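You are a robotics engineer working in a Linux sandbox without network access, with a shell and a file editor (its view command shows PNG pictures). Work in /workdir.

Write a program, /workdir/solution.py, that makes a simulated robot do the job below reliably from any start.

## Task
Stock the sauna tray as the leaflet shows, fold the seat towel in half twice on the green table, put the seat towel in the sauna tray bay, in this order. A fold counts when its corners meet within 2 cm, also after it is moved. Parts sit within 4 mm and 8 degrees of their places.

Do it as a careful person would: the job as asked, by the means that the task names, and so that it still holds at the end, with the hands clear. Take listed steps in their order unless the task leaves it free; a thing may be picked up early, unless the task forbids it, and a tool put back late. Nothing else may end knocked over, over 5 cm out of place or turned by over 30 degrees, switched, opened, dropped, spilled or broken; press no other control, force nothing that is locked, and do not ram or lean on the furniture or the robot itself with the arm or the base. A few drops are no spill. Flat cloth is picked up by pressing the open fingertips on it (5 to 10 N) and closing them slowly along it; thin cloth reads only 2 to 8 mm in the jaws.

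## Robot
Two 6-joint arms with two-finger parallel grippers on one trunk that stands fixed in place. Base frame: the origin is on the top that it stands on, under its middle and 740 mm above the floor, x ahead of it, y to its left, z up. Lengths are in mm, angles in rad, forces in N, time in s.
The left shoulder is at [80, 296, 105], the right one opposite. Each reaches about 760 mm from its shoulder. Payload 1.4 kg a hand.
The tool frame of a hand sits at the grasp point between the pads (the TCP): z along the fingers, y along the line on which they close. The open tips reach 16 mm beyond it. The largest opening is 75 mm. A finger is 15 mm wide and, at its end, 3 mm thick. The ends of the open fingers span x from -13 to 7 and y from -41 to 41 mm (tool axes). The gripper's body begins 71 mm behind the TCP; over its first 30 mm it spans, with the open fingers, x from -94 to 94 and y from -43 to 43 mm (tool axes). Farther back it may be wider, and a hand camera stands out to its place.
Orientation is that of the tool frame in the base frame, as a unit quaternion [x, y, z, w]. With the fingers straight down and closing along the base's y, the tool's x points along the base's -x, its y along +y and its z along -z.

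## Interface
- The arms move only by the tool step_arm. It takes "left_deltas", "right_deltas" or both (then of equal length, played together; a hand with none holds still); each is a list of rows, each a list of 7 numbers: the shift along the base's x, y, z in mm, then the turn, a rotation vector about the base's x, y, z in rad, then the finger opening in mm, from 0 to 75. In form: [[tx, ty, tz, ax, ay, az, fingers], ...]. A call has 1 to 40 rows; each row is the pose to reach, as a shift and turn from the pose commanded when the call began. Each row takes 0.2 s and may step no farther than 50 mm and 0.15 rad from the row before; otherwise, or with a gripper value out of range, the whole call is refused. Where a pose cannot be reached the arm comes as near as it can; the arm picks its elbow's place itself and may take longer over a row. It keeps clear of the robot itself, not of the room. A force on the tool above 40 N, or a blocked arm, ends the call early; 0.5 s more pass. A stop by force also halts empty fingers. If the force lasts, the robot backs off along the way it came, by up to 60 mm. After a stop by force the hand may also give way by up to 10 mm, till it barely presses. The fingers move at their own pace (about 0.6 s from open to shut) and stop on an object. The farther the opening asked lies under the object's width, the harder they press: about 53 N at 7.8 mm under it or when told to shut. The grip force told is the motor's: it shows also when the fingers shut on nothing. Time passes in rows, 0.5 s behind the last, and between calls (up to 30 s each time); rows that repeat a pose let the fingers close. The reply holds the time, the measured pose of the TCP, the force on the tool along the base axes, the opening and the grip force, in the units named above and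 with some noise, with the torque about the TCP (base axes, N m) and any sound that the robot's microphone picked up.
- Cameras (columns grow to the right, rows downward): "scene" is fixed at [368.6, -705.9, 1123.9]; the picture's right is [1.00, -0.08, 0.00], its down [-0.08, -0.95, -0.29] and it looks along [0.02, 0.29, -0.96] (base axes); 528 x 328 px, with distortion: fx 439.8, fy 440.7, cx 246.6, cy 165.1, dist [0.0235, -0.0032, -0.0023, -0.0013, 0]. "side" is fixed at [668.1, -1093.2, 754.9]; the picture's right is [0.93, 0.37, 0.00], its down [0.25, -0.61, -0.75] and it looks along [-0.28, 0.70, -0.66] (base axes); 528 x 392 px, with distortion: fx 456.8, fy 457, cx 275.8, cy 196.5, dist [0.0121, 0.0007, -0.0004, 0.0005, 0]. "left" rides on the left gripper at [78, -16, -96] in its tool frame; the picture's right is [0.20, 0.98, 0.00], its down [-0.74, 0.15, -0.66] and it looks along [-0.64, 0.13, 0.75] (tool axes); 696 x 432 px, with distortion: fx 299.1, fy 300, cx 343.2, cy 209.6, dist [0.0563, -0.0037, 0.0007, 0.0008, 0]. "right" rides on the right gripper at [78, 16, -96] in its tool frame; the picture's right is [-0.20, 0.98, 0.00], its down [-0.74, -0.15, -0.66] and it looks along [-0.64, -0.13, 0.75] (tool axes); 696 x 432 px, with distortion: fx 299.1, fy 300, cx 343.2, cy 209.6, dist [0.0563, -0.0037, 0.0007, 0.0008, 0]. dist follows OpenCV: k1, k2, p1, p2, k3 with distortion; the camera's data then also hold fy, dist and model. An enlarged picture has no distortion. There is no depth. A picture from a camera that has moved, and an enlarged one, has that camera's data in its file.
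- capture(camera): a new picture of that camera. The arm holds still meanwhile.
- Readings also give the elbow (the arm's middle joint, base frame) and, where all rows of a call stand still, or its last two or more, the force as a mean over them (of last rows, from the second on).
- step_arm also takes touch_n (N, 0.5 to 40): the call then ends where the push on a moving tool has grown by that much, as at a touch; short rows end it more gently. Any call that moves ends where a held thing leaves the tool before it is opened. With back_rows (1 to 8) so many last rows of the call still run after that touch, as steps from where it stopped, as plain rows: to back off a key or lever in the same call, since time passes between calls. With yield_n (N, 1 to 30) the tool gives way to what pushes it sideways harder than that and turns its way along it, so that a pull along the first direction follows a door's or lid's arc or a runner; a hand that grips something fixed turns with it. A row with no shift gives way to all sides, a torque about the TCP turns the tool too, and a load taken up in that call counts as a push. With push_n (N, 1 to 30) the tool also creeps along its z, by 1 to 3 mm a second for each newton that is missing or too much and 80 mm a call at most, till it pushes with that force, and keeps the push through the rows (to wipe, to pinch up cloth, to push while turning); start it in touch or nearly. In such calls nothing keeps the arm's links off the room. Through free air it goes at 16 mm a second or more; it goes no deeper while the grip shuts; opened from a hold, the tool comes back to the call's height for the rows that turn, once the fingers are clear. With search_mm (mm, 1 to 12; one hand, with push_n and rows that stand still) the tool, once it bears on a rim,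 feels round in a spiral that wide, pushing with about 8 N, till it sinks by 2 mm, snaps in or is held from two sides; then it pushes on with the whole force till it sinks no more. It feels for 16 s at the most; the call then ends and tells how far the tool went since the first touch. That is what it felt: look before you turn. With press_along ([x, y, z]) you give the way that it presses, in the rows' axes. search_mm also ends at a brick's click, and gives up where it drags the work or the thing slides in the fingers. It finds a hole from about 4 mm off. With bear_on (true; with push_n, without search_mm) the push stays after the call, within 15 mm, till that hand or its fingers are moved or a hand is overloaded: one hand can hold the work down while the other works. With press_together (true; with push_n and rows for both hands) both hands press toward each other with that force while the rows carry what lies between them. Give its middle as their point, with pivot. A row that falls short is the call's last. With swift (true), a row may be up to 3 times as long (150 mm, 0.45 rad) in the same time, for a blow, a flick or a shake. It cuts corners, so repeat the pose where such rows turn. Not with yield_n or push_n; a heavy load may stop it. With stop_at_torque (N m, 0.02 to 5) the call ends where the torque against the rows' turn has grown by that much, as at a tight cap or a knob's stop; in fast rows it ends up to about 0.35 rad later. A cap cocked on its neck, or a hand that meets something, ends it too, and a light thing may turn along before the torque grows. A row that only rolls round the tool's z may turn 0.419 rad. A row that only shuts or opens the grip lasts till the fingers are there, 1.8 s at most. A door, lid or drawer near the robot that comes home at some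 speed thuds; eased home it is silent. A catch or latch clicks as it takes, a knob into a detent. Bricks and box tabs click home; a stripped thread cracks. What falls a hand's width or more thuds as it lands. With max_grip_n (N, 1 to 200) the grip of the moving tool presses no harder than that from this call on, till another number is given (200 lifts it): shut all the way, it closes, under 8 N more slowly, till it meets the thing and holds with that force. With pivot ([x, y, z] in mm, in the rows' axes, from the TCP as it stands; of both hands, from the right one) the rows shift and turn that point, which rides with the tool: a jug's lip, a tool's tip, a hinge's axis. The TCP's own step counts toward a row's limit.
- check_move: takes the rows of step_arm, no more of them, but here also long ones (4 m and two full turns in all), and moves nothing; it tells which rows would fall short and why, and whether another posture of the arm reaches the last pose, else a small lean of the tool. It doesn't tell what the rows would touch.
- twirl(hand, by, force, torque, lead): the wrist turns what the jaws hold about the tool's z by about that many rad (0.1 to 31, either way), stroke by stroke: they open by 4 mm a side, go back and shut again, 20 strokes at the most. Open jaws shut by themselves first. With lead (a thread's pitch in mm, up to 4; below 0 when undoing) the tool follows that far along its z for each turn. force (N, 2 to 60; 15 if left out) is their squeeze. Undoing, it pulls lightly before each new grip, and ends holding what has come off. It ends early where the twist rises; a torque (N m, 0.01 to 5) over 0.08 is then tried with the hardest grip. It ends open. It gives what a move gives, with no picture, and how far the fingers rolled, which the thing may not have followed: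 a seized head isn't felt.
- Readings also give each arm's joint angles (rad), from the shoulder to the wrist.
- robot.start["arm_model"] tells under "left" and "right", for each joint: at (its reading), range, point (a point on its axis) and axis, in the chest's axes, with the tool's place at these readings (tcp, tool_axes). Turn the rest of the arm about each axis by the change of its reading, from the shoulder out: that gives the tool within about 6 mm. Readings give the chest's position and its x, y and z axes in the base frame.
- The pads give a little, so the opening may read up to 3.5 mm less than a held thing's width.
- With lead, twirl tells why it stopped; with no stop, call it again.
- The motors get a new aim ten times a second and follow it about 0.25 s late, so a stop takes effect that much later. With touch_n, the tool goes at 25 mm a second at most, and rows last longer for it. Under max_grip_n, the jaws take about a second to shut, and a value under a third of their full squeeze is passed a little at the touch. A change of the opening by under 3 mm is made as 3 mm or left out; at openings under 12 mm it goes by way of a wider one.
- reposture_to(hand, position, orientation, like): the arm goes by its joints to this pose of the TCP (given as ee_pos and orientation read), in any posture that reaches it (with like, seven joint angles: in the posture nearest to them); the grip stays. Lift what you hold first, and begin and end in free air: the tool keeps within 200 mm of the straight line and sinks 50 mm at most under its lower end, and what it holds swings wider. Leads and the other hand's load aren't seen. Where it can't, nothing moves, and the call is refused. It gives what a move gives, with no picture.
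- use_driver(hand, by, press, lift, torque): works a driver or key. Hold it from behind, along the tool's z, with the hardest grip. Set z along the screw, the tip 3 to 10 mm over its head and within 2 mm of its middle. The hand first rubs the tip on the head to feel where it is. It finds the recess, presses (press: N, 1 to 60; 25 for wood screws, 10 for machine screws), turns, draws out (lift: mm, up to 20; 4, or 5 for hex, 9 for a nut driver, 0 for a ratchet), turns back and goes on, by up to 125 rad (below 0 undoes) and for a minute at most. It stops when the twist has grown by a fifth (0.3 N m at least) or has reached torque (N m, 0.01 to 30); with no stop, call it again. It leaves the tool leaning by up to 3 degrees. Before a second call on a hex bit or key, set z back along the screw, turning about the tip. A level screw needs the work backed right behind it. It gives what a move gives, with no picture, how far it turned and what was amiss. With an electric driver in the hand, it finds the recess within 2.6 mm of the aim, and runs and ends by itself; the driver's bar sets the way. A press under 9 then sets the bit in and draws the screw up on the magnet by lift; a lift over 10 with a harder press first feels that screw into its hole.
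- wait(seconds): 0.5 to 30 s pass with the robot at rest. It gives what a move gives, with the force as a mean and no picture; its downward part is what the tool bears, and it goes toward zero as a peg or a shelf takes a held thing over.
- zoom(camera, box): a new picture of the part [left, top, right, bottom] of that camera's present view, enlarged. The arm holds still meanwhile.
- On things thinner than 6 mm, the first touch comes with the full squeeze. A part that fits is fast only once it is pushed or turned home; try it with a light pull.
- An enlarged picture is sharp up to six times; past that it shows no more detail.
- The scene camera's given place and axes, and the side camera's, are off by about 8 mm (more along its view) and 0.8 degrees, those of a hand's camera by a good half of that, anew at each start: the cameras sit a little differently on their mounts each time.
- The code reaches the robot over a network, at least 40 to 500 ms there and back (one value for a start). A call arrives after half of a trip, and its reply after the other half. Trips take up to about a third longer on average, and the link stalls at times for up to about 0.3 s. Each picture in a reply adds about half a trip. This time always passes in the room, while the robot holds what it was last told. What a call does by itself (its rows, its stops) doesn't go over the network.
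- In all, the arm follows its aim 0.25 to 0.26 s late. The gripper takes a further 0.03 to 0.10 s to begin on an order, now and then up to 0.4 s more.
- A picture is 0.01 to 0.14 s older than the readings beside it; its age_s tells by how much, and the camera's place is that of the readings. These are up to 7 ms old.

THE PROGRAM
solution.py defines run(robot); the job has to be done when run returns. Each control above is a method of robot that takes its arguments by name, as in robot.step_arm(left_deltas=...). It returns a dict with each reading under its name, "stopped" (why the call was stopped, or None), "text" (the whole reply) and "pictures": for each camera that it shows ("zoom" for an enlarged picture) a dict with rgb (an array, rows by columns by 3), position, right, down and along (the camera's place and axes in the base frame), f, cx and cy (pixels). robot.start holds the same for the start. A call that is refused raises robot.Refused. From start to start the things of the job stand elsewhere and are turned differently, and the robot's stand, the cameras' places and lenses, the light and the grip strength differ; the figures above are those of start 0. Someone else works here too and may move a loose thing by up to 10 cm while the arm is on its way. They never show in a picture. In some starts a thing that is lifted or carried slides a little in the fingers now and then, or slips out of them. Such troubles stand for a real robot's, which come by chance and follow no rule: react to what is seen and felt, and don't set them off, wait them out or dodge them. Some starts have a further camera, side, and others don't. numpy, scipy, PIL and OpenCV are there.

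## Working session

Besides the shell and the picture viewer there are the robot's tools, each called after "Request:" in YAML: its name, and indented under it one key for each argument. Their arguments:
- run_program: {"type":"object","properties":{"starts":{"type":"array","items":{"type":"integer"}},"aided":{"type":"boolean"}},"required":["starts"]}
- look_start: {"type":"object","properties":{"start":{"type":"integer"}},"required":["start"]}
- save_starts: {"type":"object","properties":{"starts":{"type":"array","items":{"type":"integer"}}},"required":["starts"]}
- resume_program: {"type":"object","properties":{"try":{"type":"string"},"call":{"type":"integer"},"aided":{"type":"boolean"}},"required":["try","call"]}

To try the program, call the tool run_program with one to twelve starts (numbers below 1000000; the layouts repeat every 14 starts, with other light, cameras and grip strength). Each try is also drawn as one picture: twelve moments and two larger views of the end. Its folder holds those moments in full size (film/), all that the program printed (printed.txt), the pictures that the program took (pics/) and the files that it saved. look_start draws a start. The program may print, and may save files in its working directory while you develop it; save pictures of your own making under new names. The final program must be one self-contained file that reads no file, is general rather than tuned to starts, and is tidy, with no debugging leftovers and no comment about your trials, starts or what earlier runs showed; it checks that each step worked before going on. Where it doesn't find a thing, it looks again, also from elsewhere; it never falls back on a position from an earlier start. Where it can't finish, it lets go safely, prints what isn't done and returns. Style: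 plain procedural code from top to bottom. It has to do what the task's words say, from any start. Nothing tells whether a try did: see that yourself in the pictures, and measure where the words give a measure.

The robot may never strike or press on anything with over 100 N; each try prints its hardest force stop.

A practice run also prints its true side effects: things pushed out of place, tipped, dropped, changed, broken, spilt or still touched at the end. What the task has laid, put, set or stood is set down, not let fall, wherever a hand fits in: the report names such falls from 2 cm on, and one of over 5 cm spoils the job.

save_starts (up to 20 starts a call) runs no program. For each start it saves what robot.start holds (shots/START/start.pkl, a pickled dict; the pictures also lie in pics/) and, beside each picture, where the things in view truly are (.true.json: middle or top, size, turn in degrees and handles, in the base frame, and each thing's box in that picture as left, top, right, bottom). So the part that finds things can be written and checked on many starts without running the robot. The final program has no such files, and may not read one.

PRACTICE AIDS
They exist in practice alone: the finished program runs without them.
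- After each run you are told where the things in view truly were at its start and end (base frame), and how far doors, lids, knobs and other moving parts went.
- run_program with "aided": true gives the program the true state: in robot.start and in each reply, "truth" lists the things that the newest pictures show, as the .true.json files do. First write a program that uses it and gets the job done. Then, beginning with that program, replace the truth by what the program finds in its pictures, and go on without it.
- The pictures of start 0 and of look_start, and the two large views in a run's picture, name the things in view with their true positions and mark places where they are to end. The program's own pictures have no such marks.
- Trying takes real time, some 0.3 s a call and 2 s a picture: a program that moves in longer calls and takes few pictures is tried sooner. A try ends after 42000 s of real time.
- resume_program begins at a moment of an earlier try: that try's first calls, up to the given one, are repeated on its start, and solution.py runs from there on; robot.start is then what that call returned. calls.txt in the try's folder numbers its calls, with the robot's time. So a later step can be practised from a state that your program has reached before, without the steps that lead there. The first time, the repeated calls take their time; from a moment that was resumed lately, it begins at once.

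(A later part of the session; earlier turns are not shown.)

```bash
cd /workdir && cat dev/src/90_cloth.py; cat dev/src/99_run.py
```

```text
# ---------------------------------------------------------------- seeing the towel

TOWEL_SIDES, TOWEL_THICKNESS = np.array([335.0, 390.0]), 5.0


def towel_outline(job, views, layers=1):
    """The outline that all the views allow the towel, anticlockwise: rows 2 mm apart of x, y, z and if it is a true edge."""
    origin, size, maps = np.array([-150, -750]), (950, 1150), []
    for view in views:
        mask, blind = towel_mask(job, view)
        masks = 255 * np.dstack([mask | blind, blind, cv2.dilate(blind, np.ones((9, 9)), borderValue=1)])
        for height in (0.3, layers + 0.3):
            plane = view.lens @ (inv(view.pose) @ shift(*origin, height * TOWEL_THICKNESS))[:3, [0, 1, 3]]
            maps.append(cv2.warpPerspective(masks, plane, size, flags=cv2.WARP_INVERSE_MAP | cv2.INTER_LINEAR, borderValue=(255,) * 3) > 127)
    possible, blind, doubtful = np.moveaxis(np.all(maps, 0), 2, 0)
    outlines = cv2.findContours(np.uint8(patches(possible & ~blind, 3) > 0), cv2.RETR_EXTERNAL, cv2.CHAIN_APPROX_NONE)[0]
    cells = max(outlines, key=cv2.contourArea, default=np.zeros((0, 1, 2)))[::-1, 0]
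    if len(cells) < 80:
        raise Trouble("the towel is not to be seen")
    rows = np.c_[cv2.blur(np.float32(cells), (1, 3)) + origin, np.full(len(cells), layers * TOWEL_THICKNESS), ~doubtful[cells[:, 1], cells[:, 0]]]
    along = np.r_[0, np.cumsum(norm(np.diff(rows[:, :2], axis=0), axis=1))]
    return np.stack([np.interp(np.arange(0, along[-1], 2), along, column) for column in rows.T], 1)


def corner_at(edge, index):
    """The corner near a point of the outline: its place, its two edges' directions, and how far each runs straight."""
    lines, runs = [], []
    for way in (-1, 1):
        rows = edge[(index + way * np.arange(6, 110)) % len(edge)]
        dx, dy, x, y = cv2.fitLine(np.float32(rows[:20, :2]), cv2.DIST_HUBER, 0, 0.01, 0.01)[:, 0]
        start, direction = np.array([x, y, rows[0, 2]]), np.array([dx, dy, 0]) * np.sign((rows[19] - rows[0])[:2] @ [dx, dy])
        off = norm(np.cross(rows[:, :3] - start, direction), axis=1)
        lines.append((start, direction))
        runs.append(12 + 2 * np.cumprod((off < 3 + 0.2 * np.arange(len(rows))) & (rows[:, 3] > 0.5)).sum())
    (a, along_a), (b, along_b) = lines
    point = a + along_a * np.linalg.lstsq(np.c_[along_a, -along_b], b - a, rcond=None)[0][0]
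    inward = unit(np.cross([0, 0, 1], edge[(index + 14) % len(edge), :3] - edge[index - 14, :3]))
    square = abs(along_a @ along_b) < 0.35 and norm(point - edge[index, :3]) < 12 and min(runs) > 35
    return SimpleNamespace(point=point if square else edge[index, :3], index=index, square=square, runs=np.array(runs),
                           layers=round(point[2] / TOWEL_THICKNESS), edges=np.array([along_a, along_b]),
                           inward=unit(along_a + along_b) if square else inward,
                           merit=square - 2 * abs(along_a @ along_b) + min(*runs, 80) / 80)


def farthest(edge, direction):
    """The corner that sticks out most in a direction."""
    return corner_at(edge, np.where(edge[:, 3] > 0.5, edge[:, :3] @ direction, -np.inf).argmax())


def tips_of(edge):
    """The corners of the outline, the most like a corner of the towel's own first."""
    back, ahead = unit(edge[:, :3] - np.roll(edge, 12, 0)[:, :3]), unit(np.roll(edge, -12, 0)[:, :3] - edge[:, :3])
    bend = np.arctan2(np.cross(back, ahead)[:, 2], (back * ahead).sum(1))
    peaks = np.flatnonzero((bend > 0.7) & (bend == np.max([np.roll(bend, k) for k in range(-15, 16)], 0)) & (edge[:, 3] > 0.5))
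    return sorted((corner_at(edge, index) for index in peaks), key=lambda tip: -tip.merit)


# ---------------------------------------------------------------- handling cloth

YAW_PLAY = np.array([0, 0.15, -0.15, 0.3, -0.3])
# The least opening that the shut fingers read with so many sheets of the towel between them.
LEAST_GAP = {1: 1.0, 2: 3.0, 4: 8.3}
# The hand reaches the bay only when tipped so far. It takes the folded towel at the same tilt, so as not to shear the layers.
STOW_TILT = 0.3


def within_reach(job, hand, poses, leans=np.arange(0, 1.8, 0.02)):
    """Joint readings for the poses, each tipped outward as far as it takes to reach it."""
    places = poses[..., None, :3, 3]
    outward = shift(*np.moveaxis(places, -1, 0)) @ turn(2, heading(places - arm_foot(hand)))
    q = joints_for(job, hand, outward @ turn(1, -leans) @ inv(outward) @ poses[..., None, :, :])
    first = np.minimum(joint_room(q, 4), np.interp(places[..., 2], [250, 400], [0.08, 0.14])).argmax(-1)
    return np.take_along_axis(q, first[..., None, None], -2)[..., 0, :]


def overlook(job, hand, points):
    """Take a hand's camera to where it sees as many of the points as it can, from as steeply above as it can."""
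    near = np.clip(0.7 * norm(np.ptp(points, axis=0)), 220, 380)
    postures = viewpoints(job, hand, points.mean(0), near, near + 240, points)
    score = outlook(true_links(job, hand, postures)[3] @ mount(job, hand), points) - 0.03 * abs(postures - joints_now(job, hand)).sum(1)
    travel(job, hand, postures[(score + job.rng.uniform(0, 0.05, len(score))).argmax()], 14)


def roomiest(job, xs, ys, yaws, stops, enough):
    """Of these frames on the table, one near the middle in which the hands have enough room at their stops.

    A stop gives x, y, z, heading, tilt and sway.
    """
    places, room = grid(xs, ys, yaws), enough
    frames = shift(places[:, 0], places[:, 1], 0) @ turn(2, places[:, 2])
    for hand in SIDE:
        for *point, yaw, tilt, sway in stops[hand]:
            q = within_reach(job, hand, frames @ tool_at(point, yaw, tilt) @ turn(0, sway), np.arange(0, 0.3, 0.03))
            room = np.minimum(room, own_clearance(job, hand, q, 30, solids_but(job))[0])
    return frames[(room - abs(places - places.mean(0)) @ [0.1, 0.1, 30]).argmax()]


def press_down(job, hand, pose, opening):
    """Bring the open fingers down to about this pose, till they press on what lies there."""
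    follow(job, {hand: straight(job, hand, shift(0, 0, 32) @ pose, shift(0, 0, 14) @ pose)}, 10, {hand: opening})
    settle(job, hand, shift(0, 0, 14) @ pose, 1.5, 2)
    for rows in (8, 4, 4, 4):
        height = tool_now(job, hand)[2, 3]
        set_fingers(job, hand, [opening] * rows, **PRESS)
        if height - tool_now(job, hand)[2, 3] < 1.5:
            break


def feel_table(job, hand, places):
    """Touch the table at one of the places that the hand's camera shows to be bare, and correct the arm's height by that."""
    overlook(job, hand, places)
    view = look(job, hand)
    note_room(job, view)
    bare = sample(cv2.blur(np.float32(likeness(view, "table") > 0.6) * (1 - view.hidden), (41, 41)), project(view, places)[:, None])[:, 0]
    poses = tool_at(places + [0, 0, TIP_LENGTH], heading(places - arm_foot(hand)), 0)
    above = joints_for(job, hand, shift(0, 0, 45) @ poses)
    best = (300 * bare + np.minimum(clearance(job, hand, above, 14, solids_but(job)), 40) - 0.1 * norm(places - places.mean(0), axis=1)).argmax()
    travel(job, hand, above[best])
    press_down(job, hand, poses[best], 14)
    job.arms[hand].errors[8] -= np.clip(tool_now(job, hand)[2, 3] - TIP_LENGTH, -9, 9)
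    follow(job, {hand: straight(job, hand, shift(0, 0, 70) @ poses[best])})


def prepare_desk(job):
    """Look round the table in front of the robot, learn the left arm's errors, and choose where to work.

    The towel is spread on the desk, and folded on the bench; the x of both frames points away from the robot.
    """
    overlook(job, "right", places_round((300, 120), 150, 150))
    note_room(job, look(job, "right"))
    calibrate_left(job, np.array([330, -150, 0]))
    job.wall_foot = job.wall_foot[::4]
    feel_table(job, "left", places_round((200, 70), 120, 20))
    job.towel = None
    place_frames(job)


def place_frames(job):
    job.desk = roomiest(job, np.arange(130, 171, 10), np.arange(-160, -79, 10), [0.1, 0.2, 0.3],
                        {"left": [(70, 150, 16, -2.5, 0, 0), (310, 170, 40, -1.05, 0.3, 0)],
                         "right": [(70, -150, 16, -1.4, 0, 0), (310, -170, 40, 1.05, 0.3, 0)]}, 15)
    job.bench = roomiest(job, np.arange(80, 161, 8), np.arange(-160, -79, 8), np.arange(-0.55, -0.24, 0.05),
                         {"left": [(24, 26, 34, -0.93, 0.35, -0.16), (24, 177, 23, -2.3, 0.47, -0.36),
                                   (318, 197, 45, -0.55, 0.38, 0.3), (305, 207, 111, -0.55, 0.38, 0.3)],
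                          "right": [(-20, 22, 64, 1.57, 0.1, 0.1), (55, 23, 40, 1.57, 0.2, 0.27), (325, 42, 40, 1.57, 0.2, -0.07)]}, 30)


def holds_cloth(job, hand, sheets=1):
    return LEAST_GAP[sheets] < gap(job, hand) < 35 and job.arms[hand].opening == 0


def glide(job, goals, step=22):
    """Move along straight lines through each hand's poses, if there is room."""
    paths, bodies = {}, {hand: np.vstack(body_now(job, hand))[None] for hand in SIDE}
    for hand, poses in goals.items():
        corners = [tool_now(job, hand), *poses]
        paths[hand] = within_reach(job, hand, np.vstack([blend(a, b, 8) for a, b in zip(corners, corners[1:])]))
        room, bodies[hand] = own_clearance(job, hand, paths[hand], gap(job, hand), solids_but(job))
        room = np.minimum(room, (bodies[hand][..., 2] - bodies[hand][..., 3]).min(-1))
        if room.min() < min(room[0], 0) - 3:
            raise Trouble(f"no room for the {hand} arm to move the towel")
    between = apart(bodies["left"], bodies["right"])
    if between.min() < -ARM_GAP:
        raise Trouble("the arms would meet")
    follow(job, paths, step)


def draw(job, goals, step=22):
    """Glide with the cloth in the fingers."""
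    glide(job, goals, step)
    if not all(holds_cloth(job, hand, job.arms[hand].sheets) for hand in goals):
        raise Trouble("the towel slipped out of the fingers")


def sweep(job, ways, step=22):
    """Take the cloth through each hand's stops: x, y, z, heading and tilt in the desk's frame."""
    draw(job, {hand: job.desk @ tool_at(stops[:, :3], *stops[:, 3:].T) for hand, stops in ways.items()}, step)


def plan_pinches(job, hand, tip, yaws, depth, further=0, pleat=0):
    """Ways to pinch the cloth so deep inside a tip of its outline, the best first; the first headings are liked best.

    The inner fingertip pins the cloth. The outer one runs along the table and scoops the edge up against it,
    for which the hand leans more as the fingers close. The pin may lie further along the closing line, or up on a pleat.
    """
    pressed = 2.7 * tip.layers + pleat
    openings = np.r_[np.linspace(min(depth + further + 20, 75), 13 + tip.layers, 7 + 2 * tip.layers), 2.5 * tip.layers][:, None]
    sway = np.minimum(pressed / openings, 0.16 * tip.layers + pleat / 40)
    rank, tilt = grid(np.arange(len(yaws)), np.arange(0, 0.81, 0.1)).T
    pins = tool_at((tip.point + depth * tip.inward) * [1, 1, 0], np.take(yaws, rank.astype(int)), tilt)
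    side = np.sign(pins[:, :3, 1] @ tip.inward)
    poses = shift(0, 0, pressed + 7 * np.sin(tilt)) @ pins @ shift(0, side * further, 0) @ turn(0, -side * sway)
    poses = poses @ shift(0, -side * openings / 2, -TIP_LENGTH)
    q = joints_for(job, hand, shift(0, 0, [[8], [45], [8]]) @ poses[[0, 0, -1]])
    room = np.min([clearance(job, hand, postures, opening, solids_but(job))
                   for postures, opening in zip(q, [openings[0, 0], 75, openings[-1, 0]])], 0)
    score = np.where(room > 0, np.minimum(room, 6) - 8 * abs(tilt - STOW_TILT * (tip.layers == 4)) - 0.7 * rank, -np.inf)
    if not np.isfinite(score.max()):
        raise Trouble(f"the {hand} hand has no room to pinch the towel")
    order = best_few(score, len(score))
    return [SimpleNamespace(hand=hand, tip=tip, yaw=yaws[int(rank[i])], poses=poses[:, i], openings=openings[:, 0], score=score[i])
            for i in order[np.sort(np.unique(rank[order], return_index=True)[1])]]


def across(direction):
    """Headings at which the fingers close about along a direction, the truest first."""
    return heading(direction) + grid([0, -0.35, 0.35, -0.7, 0.7], [-np.pi / 2, np.pi / 2]).sum(1)


def pinch(job, plan):
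    """Press the open fingertips on the cloth and close them along it.

    The plan gains the grip: the pose in which the shut fingers stand on the cloth as it lay.
    """
    hand, start = plan.hand, plan.poses[0]
    press_down(job, hand, start, plan.openings[0])
    plan.grip = shift(*(tool_now(job, hand) - start)[:2, 3], 0) @ plan.poses[-1]
    play(job, {hand: reachable(job, hand, plan.poses[:-1] @ inv(start) @ tool_now(job, hand))}, {hand: plan.openings[:-1]}, **PRESS)
    play(job, {hand: reachable(job, hand, plan.poses[[-1] * 3] @ inv(plan.poses[-2]) @ tool_now(job, hand))}, {hand: 0}, max_grip_n=200)
    if job.reading[hand + "_grasp_force"] < 32:
        for force in (40, 200):
            set_fingers(job, hand, [0], max_grip_n=force)


def let_down(job, inwards):
    """Open the fingers outward, clear of the lower layers, so that the corners fall flat; then lift the hands off."""
    openings, poses = np.linspace(14, 44, 4), {}
    for hand, inward in inwards.items():
        tool = tool_now(job, hand)
        way = -np.sign(inward @ tool[:3, 1]) * tool[:3, 1]
        poses[hand] = shift(*np.outer(way * [1, 1, -1] + [0, 0, 0.15], (openings - 4) / 2)) @ tool
    play(job, {hand: within_reach(job, hand, path) for hand, path in poses.items()}, dict.fromkeys(inwards, openings))
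    glide(job, {hand: [shift(0, 0, 45) @ path[-1] @ shift(0, 0, -20)] for hand, path in poses.items()}, 14)


def release(job, hand):
    """Lower any cloth in the fingers to the table, open them and lift them off."""
    tool = tool_now(job, hand)
    if holds_cloth(job, hand) and tool[2, 3] > 45:
        with suppress(Trouble):
            glide(job, {hand: [tool_at([*tool[:2, 3], 32 + ground(job, tool[:3, 3])], heading(tool[:3, 1]) - np.pi / 2, 0)]}, 14)
    if job.arms[hand].opening < 20:
        set_fingers(job, hand, [20, 30, 40])
    if tool_now(job, hand)[2, 3] < 80:
        follow(job, {hand: within_reach(job, hand, shift(0, 0, np.arange(0, 76, 15)) @ tool_now(job, hand))}, 15)


def towel_outlines(job, layers=1):
    """Outlines of the towel by the scene camera, then with one hand's camera added after the other, then by these alone."""
    for hand in SIDE:
        park(job, hand)
    views = [view_towel(job)]
    for hand in ("right", "left"):
        edge = towel_outline(job, views, layers)
        yield edge
        overlook(job, hand, edge[::20, :3] + 20 * unit(edge[::20, :3] - edge[:, :3].mean(0)))
        views.append(look(job, hand))
        note_room(job, views[-1])
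        park(job, hand)
    yield towel_outline(job, views, layers)
    yield towel_outline(job, views[1:], layers)


def nearby_tip(job, hand, tip, layers):
    """A tip of the towel as the camera of a hand that stands close to it sees it."""
    edge = towel_outline(job, [look(job, hand)], layers)
    away = norm(edge[:, :3] - tip.point, axis=1)
    closer = corner_at(edge, np.where((edge[:, 3] > 0.5) & (away < 55), edge[:, :3] @ tip.inward + 0.25 * away, np.inf).argmin())
    if away[closer.index] > 45:
        raise Trouble("the towel is no longer where it was")
    if layers > 1:
        closer.inward = tip.inward
    return closer if closer.square or not tip.square or edge[away < 25, 3].all() else tip


def closer_look(job, hand, tip, yaw):
    """Take a hand, from above, to where it could pinch a tip of the towel. Gives the tip as its camera sees it from there."""
    if not holds_cloth(job, OTHER[hand]):
        park(job, OTHER[hand])
    way = within_reach(job, hand, shift(0, 0, [45, 60, 75, 90, 105]) @ plan_pinches(job, hand, tip, yaw + YAW_PLAY, 33)[0].poses[0])
    room = clearance(job, hand, way, 75, solids_but(job))
    way = way[:np.cumprod(room > min(room[0], 15) - 1).sum()]
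    travel(job, hand, way[-1], 75)
    follow(job, {hand: np.vstack([joints_now(job, hand), way[::-1]])})
    return nearby_tip(job, hand, tip, tip.layers)


def feel_pleat(job, plan, depth):
    """Press on the outer fingertip, then on the inner one. Gives how much higher the cloth bears that than flat cloth would."""
    heights = []
    for pleat in (9, -2.7):
        press_down(job, plan.hand, plan_pinches(job, plan.hand, plan.tip, plan.yaw + YAW_PLAY, depth, 0, pleat)[0].poses[0], plan.openings[0])
        heights.append(apply(tool_now(job, plan.hand), grid([0], plan.openings[0] * np.array([-0.5, 0.5]), [TIP_LENGTH]))[:, 2].min())
    return np.clip(heights[1] - heights[0] - 2, 0, 9)


def take_tip(job, hand, tip, yaw, sheets=1, crumpled=False):
    """Pinch the towel by a tip of its outline, till so many sheets are felt in the fingers. Gives the plan that worked."""
    for depth in np.array([26, 33, 40]) + 5 * tip.layers:
        tip = closer_look(job, hand, tip, yaw)
        plan = plan_pinches(job, hand, tip, yaw + YAW_PLAY, depth, 21 * (sheets > 1))[0]
        if crumpled:
            plan = plan_pinches(job, hand, tip, plan.yaw + YAW_PLAY, depth, 0, feel_pleat(job, plan, depth))[0]
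        pinch(job, plan)
        if holds_cloth(job, hand, sheets):
            job.arms[hand].sheets = min(sheets, 2)
            return plan
        release(job, hand)
    raise Trouble("the fingers missed the towel")


# ---------------------------------------------------------------- the job

def prepare(job):
    """Clear the scene camera's view, find everything, and learn the right arm's errors."""
    for hand in SIDE:
        find_mount(job, hand)
    if tool_now(job, "right")[1, 3] > -450:
        rise(job, "right")
    follow(job, {"right": np.array([joints_now(job, "right"), PARKED["right"]])})
    survey(job)
    shift_world(job, calibrate(job) @ inv(job.tray))


def finish_towel(job):
    """Fold the towel and lay it in the bay, going on from however it lies."""
    free_hands(job)
    stow(job, fold_towel(job))


def persist(job, step, tries):
    """Do a step, and begin it again when it goes wrong."""
    for _ in range(tries - 1):
        try:
            return step(job)
        except SETBACKS as trouble:
            print(f"Trying again: {trouble}.")
    step(job)


def give_up(job, trouble):
    """Put down what the hands hold, take them out of the way, and tell what is left to do."""
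    with suppress(*SETBACKS):
        if job.load:
            land(job, tool_now(job, "right"), load_pose(job)[2, 3] + 30)
            let_go(job, job.load.width + PICK_PLAY)
        free_hands(job)
    undone = [f"the {name} is not stocked" for name in PARTS if name not in job.stocked]
    undone += ["the towel is not folded twice"] * (job.folds < 2) + ["the towel is not laid in the bay"]
    print(f"Stopped because {trouble}. Not done: {'; '.join(undone)}.")


def run(robot):
    job = begin(robot)
    try:
        persist(job, prepare, 3)
        for name in PARTS:
            stock(job, name)
        persist(job, prepare_desk, 3)
        persist(job, finish_towel, 10)
        print("The tray is stocked, and the folded towel lies in its bay.")
    except SETBACKS as trouble:
        give_up(job, trouble)
```

View /workdir/runs/090_start321/film.png

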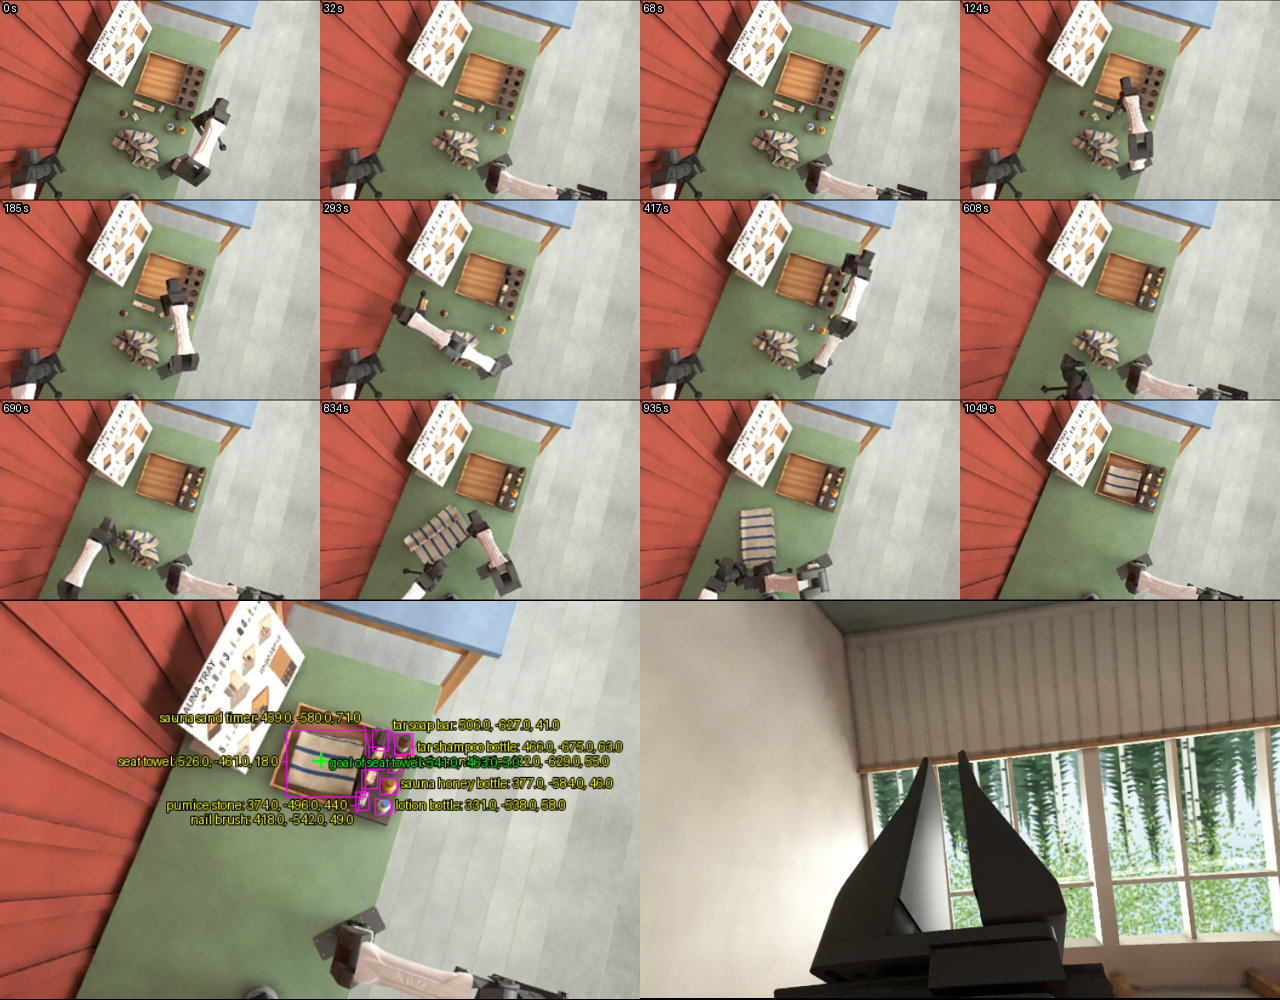

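```bash
cd /workdir/dev && cat t162.py; echo ------; cat t141.py; echo ------; cat sum.sh; echo -----; cat xlib.py | head -150; ls
```

```text
exec(open('/workdir/dev/load.py').read())
ims=[];labs=[]
for name in sys.argv[1:]:
    R=Replay(name); log=open(R.folder+'/log.txt').read().split('\n'); last=''
    for i,l in enumerate(log):
        if 'DRAW_OUT' in l: last='d'
        if 'STRETCH ' in l: last='t'
        if 'TAKE_FARTHEST' in l and last=='t':
            n=int([m for m in log[i:] if ' outline' in m][0].split()[0]); job=R.job(n); v=R.view(n); s=0.7; o=(400,330)
            A=job.desk@np.array([[0,-1/s,0,o[0]],[-1/s,0,0,o[1]],[0,0,-1,6],[0,0,0,1]]); M=v.lens@(inv(v.pose)@A)[:3,[0,1,3]]
            im=cv2.warpPerspective(np.ascontiguousarray(pic(R.reply(n))['rgb'][:,:,::-1]),M,(int(640*s),int(380*s)),flags=cv2.WARP_INVERSE_MAP|cv2.INTER_LINEAR)
            px=lambda p:tuple(int(x) for x in apply(inv(A),np.array([p],float))[0,:2])
            edge=towel_outline(job,[v]); dots(im,apply(inv(A),edge[::3,:3])[:,:2],(255,0,255))
            for t in tips_of(edge): cv2.circle(im,px(t.point),6,(0,255,255) if t.square else (255,255,0),1)
            C=R.truth(n)['seat towel']['own_corners']
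            for k,c in enumerate(C): cv2.putText(im,str(k),px(c),0,0.5,(0,0,255),2)
            ims.append(im); labs.append('%s %d'%(name[9:],n)); print(labs[-1],apply(inv(job.desk),np.array(C)).round().tolist())
mont(ims,3,448,'/workdir/tmp/m.png',labs)
------
# t141.py RUN:call...: pictures with the towel mask's contour, blind area and true corners
exec(open('/workdir/dev/load.py').read())
ims=[];labs=[];cache={}
for a in sys.argv[1:]:
    name,ns=a.split(':'); R=Replay(name)
    for n in map(int,ns.split(',')):
        job=R.job(n); v=R.view(n); im=np.ascontiguousarray(pic(R.reply(n))['rgb'][:,:,::-1]); m,b=towel_mask(job,v)
        for mm,c in ((b,(255,0,255)),(m,(0,255,255))): cv2.drawContours(im,cv2.findContours(np.uint8(mm),cv2.RETR_LIST,cv2.CHAIN_APPROX_NONE)[0],-1,c,1)
        t=R.truth(n).get('seat towel')
        if t: dots(im,project(v,np.array(t['own_corners'])),r=3)
        ims.append(im); labs.append(name[4:]+' %d'%n)
mont(ims,3 if len(ims)>4 else 2,560 if len(ims)>4 else 696,'/workdir/tmp/m.png',labs)
------
#!/bin/sh
for f in /workdir/runs/$1_start*/log.txt; do echo "== $f"; grep -E "${2:-TIP|relay|CRASH|SAY|END|seated.*False}" $f | grep -v "  step" | cut -c1-${3:-150}; done
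-----


def _zoom(job,hand): look(job,hand,tool_now(job,hand)[:3,3]+grid([-55,55],[-55,55],[-25,10]))
def _aided(): return 'seat towel' in _D.truth
def _near(job,h,label):
    _zoom(job,h); t=_D.fresh.get('seat towel')
    if t:
        c=apply(inv(tool_now(job,h)),np.array(t['own_corners'])); i=np.where(norm(c,axis=1)<70)[0]
        _log(label,h,i,' | '.join(_f(x,0) for x in c[i]),'gap',gap(job,h))
def _grips(job,*a):
    if holds_cloth(job,'right'): _near(job,'right','GRIP')
_wrap('let_down',before=_grips)
_wrap('pinch',lambda r,job,p:_near(job,p.hand,'TOOK'))
def _report(job,label,frame):
    t=_D.fresh.get('seat towel')
    if not t: return
    C=np.array(t['own_corners']); c=(C-C.mean(0))@frame[:3,:3]; c[:,2]=C[:,2]; c=c[np.argsort(c[:,2])]
    if label=='fold1':
        c=c[np.argsort(c[:,0])]; _log('STACK',label,'top-bottom near',_f((c[1]-c[0])*np.sign(c[1,2]-c[0,2]),0),'far',_f((c[3]-c[2])*np.sign(c[3,2]-c[2,2]),0))
    else: _log('STACK',label,' | '.join(_f(x,0) for x in c),'max %.0f'%norm(c[:,None,:2]-c[:,:2],axis=2).max())
def _after_inspect(r,job):
    layers=2*job.folds
    near,far=r; _log('SIDES',_f([norm(far[h].point-near[h].point) for h in SIDE]+[span(near),span(far)],0)); _report(job,'fold%d'%(layers//2),job.bench)
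    if layers==4: _peek(job,at=(390,-100,0),size=130)
_wrap('inspect_fold',_after_inspect)
def _after_stow(job,*a): _peek(job,at=(540,-460,0),size=180); _report(job,'bay',job.tray)
_wrap('check_bay',before=_after_stow)
_wrap('choose_pinches',lambda r,job,e:_log('CHOSE',{p.hand:_f(p.tip.point[:2],0) for p in r}))
_wrap('nearby_tip',lambda r,*a:(_log('CLOSER'),_after_corner(r,None)))
_wrap('stretch',lambda r,job:_log('STRETCH %.0f'%(2*r)))

_persist=persist
def persist(job,step,tries): return _persist(job,step,min(tries,4))

def _auto(robot):
    """Find the try and call that this run resumes."""
    import glob,os
    for d in sorted(glob.glob('/workdir/runs/*/rec.pkl'))[::-1]:
        name=d.split('/')[-2]
        if name[:3]<'066': break
        if not any(abs(float(l.split()[1][1:])-robot.start['t'])<40 and ' '.join('%.0f'%v for v in robot.start['right_ee_pos'])[:3] in l for l in open(d[:-7]+'log.txt') if ' step ' in l): continue
        rec=_pk.load(open(d,'rb'))
        if rec['calls'][0][0]=='old': continue
        best=min(((sum(norm(np.subtract(c[2][k],robot.start[k])) for k in ('left_ee_pos','right_ee_pos','t')),i+1) for i,c in enumerate(rec['calls']) if 'left_ee_pos' in c[2]))
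        if best[0]<4:
            del rec; _print('resuming',name,best); return _resume(robot,name,best[1])
    raise SystemError('no match')

class _Cap(BaseException): pass
def _cap(*a,**k):
    if len(_D.calls)>_D.cap and not _D.capped: _D.capped=True; raise SystemError('call cap')
_D.cap=1100; _D.capped=False
_wrap('towel_outlines',before=_cap)

def _next():
    k=int(open('/workdir/tmp/k').read()); open('/workdir/tmp/k','w').write(str(k+1)); return k

def _before_pat(job,hand): _zoom(job,hand); _report(job,'prepat',job.tray)
_wrap('pat',before=_before_pat)
_wrap('lower_corner',lambda r,job,e:_log('LOWER',_f(r[:2,3],0)))
_wrap('feel_pleat',lambda r,job,p,d:_log('PLEAT',p.hand,'%.1f'%r))
for _n in ('draw_out','take_end','find_hem'): _wrap(_n,before=_snap(_n))
_wrap('take_end',before=lambda job,*a:_peek(job,'farthest'))
build.sh
calfit.py
cm.py
crop.py
dry.py
e1.py
e2.py
e3.py
e4.py
ed.py
ends.py
exp1.py
exp2.py
exp3.py
explib.py
gm.py
gripview.py
held_data.py
hooks.py
kin.py
lastpics.py
lay.py
lk.py
load.py
looks.py
mont.py
names.py
ov.py
ov2.py
rp.py
show.py
spr.py
src
src_070
src_077
src_083
src_084
src_085
src_086
src_087
src_088
src_089
sum.sh
t1.py
t10.py
t100.py
t101.py
t102.py
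t103.py
t104.py
t105.py
t106.py
t107.py
t108.py
t109.py
t11.py
t110.py
t111.py
t112.py
t113.py
t114.py
t115.py
t116.py
t117.py
t118.py
t119.py
t12.py
t120.py
t121.py
t122.py
t123.py
t124.py
t125.py
t126.py
t127.py
t128.py
t129.py
t13.py
t130.py
t131.py
t132.py
t133.py
t134.py
t135.py
t136.py
t137.py
t138.py
t14.py
t140.py
t141.py
t142.py
t143.py
t144.py
t145.py
t146.py
t147.py
t148.py
t149.py
t15.py
t150.py
t151.py
t152.py
t153.py
t154.py
t155.py
t156.py
t157.py
t158.py
t16.py
t160.py
t161.py
t162.py
t163.py
t164.py
t17.py
t18.py
t19.py
t2.py
t20.py
t21.py
t22.py
t23.py
t24.py
t25.py
t26.py
t27.py
t28.py
t29.py
t3.py
t30.py
t31.py
t32.py
t33.py
t34.py
t35.py
t36.py
t37.py
t38.py
t39.py
t4.py
t40.py
t41.py
t42.py
t43.py
t44.py
t45.py
t46.py
t47.py
t48.py
t5.py
t6.py
t60.py
t61.py
t7.py
t70.py
t71.py
t72.py
t73.py
t74.py
t75.py
t76.py
t77.py
t78.py
t8.py
t80.py
t81.py
t82.py
t83.py
t84.py
t85.py
t86.py
t87.py
t88.py
t89.py
t9.py
t90.py
t91.py
t92.py
t93.py
t94.py
t95.py
t96.py
t97.py
t98.py
t99.py
trk.py
v.py
vis0.py
x1.py
x10.py
x11.py
x12.py
x2.py
x3.py
x4.py
x4lib.py
x5.py
x6.py
x7.py
x8.py
x9.py
xlib.py
```

```bash
cd /workdir; ls runs | tail -60 | tr '\n' ' '; ls runs/090_start321; df -h . | tail -1
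```

```text
082_start175 082_start177 083_start174 083_start176 083_start178 083_start179 083_start182 083_start183 083_start184 084_start180 084_start181 084_start185 084_start186 084_start187 084_start189 084_start191 085_start188 085_start190 085_start192 085_start193 085_start194 085_start200 085_start201 086_start196 086_start197 086_start203 086_start205 086_start207 086_start208 086_start215 087_start198 087_start199 087_start202 087_start210 087_start229 087_start243 088_start195 088_start204 088_start206 088_start211 088_start214 088_start219 088_start221 088_start222 088_start224 088_start257 089_start308 089_start309 089_start310 089_start311 089_start312 089_start313 089_start314 090_start315 090_start316 090_start317 090_start318 090_start319 090_start320 090_start321 calls.txt
film
film.png
pics
printed.txt
solution.py
/dev/vda        252G   12G   70G  15% /
```

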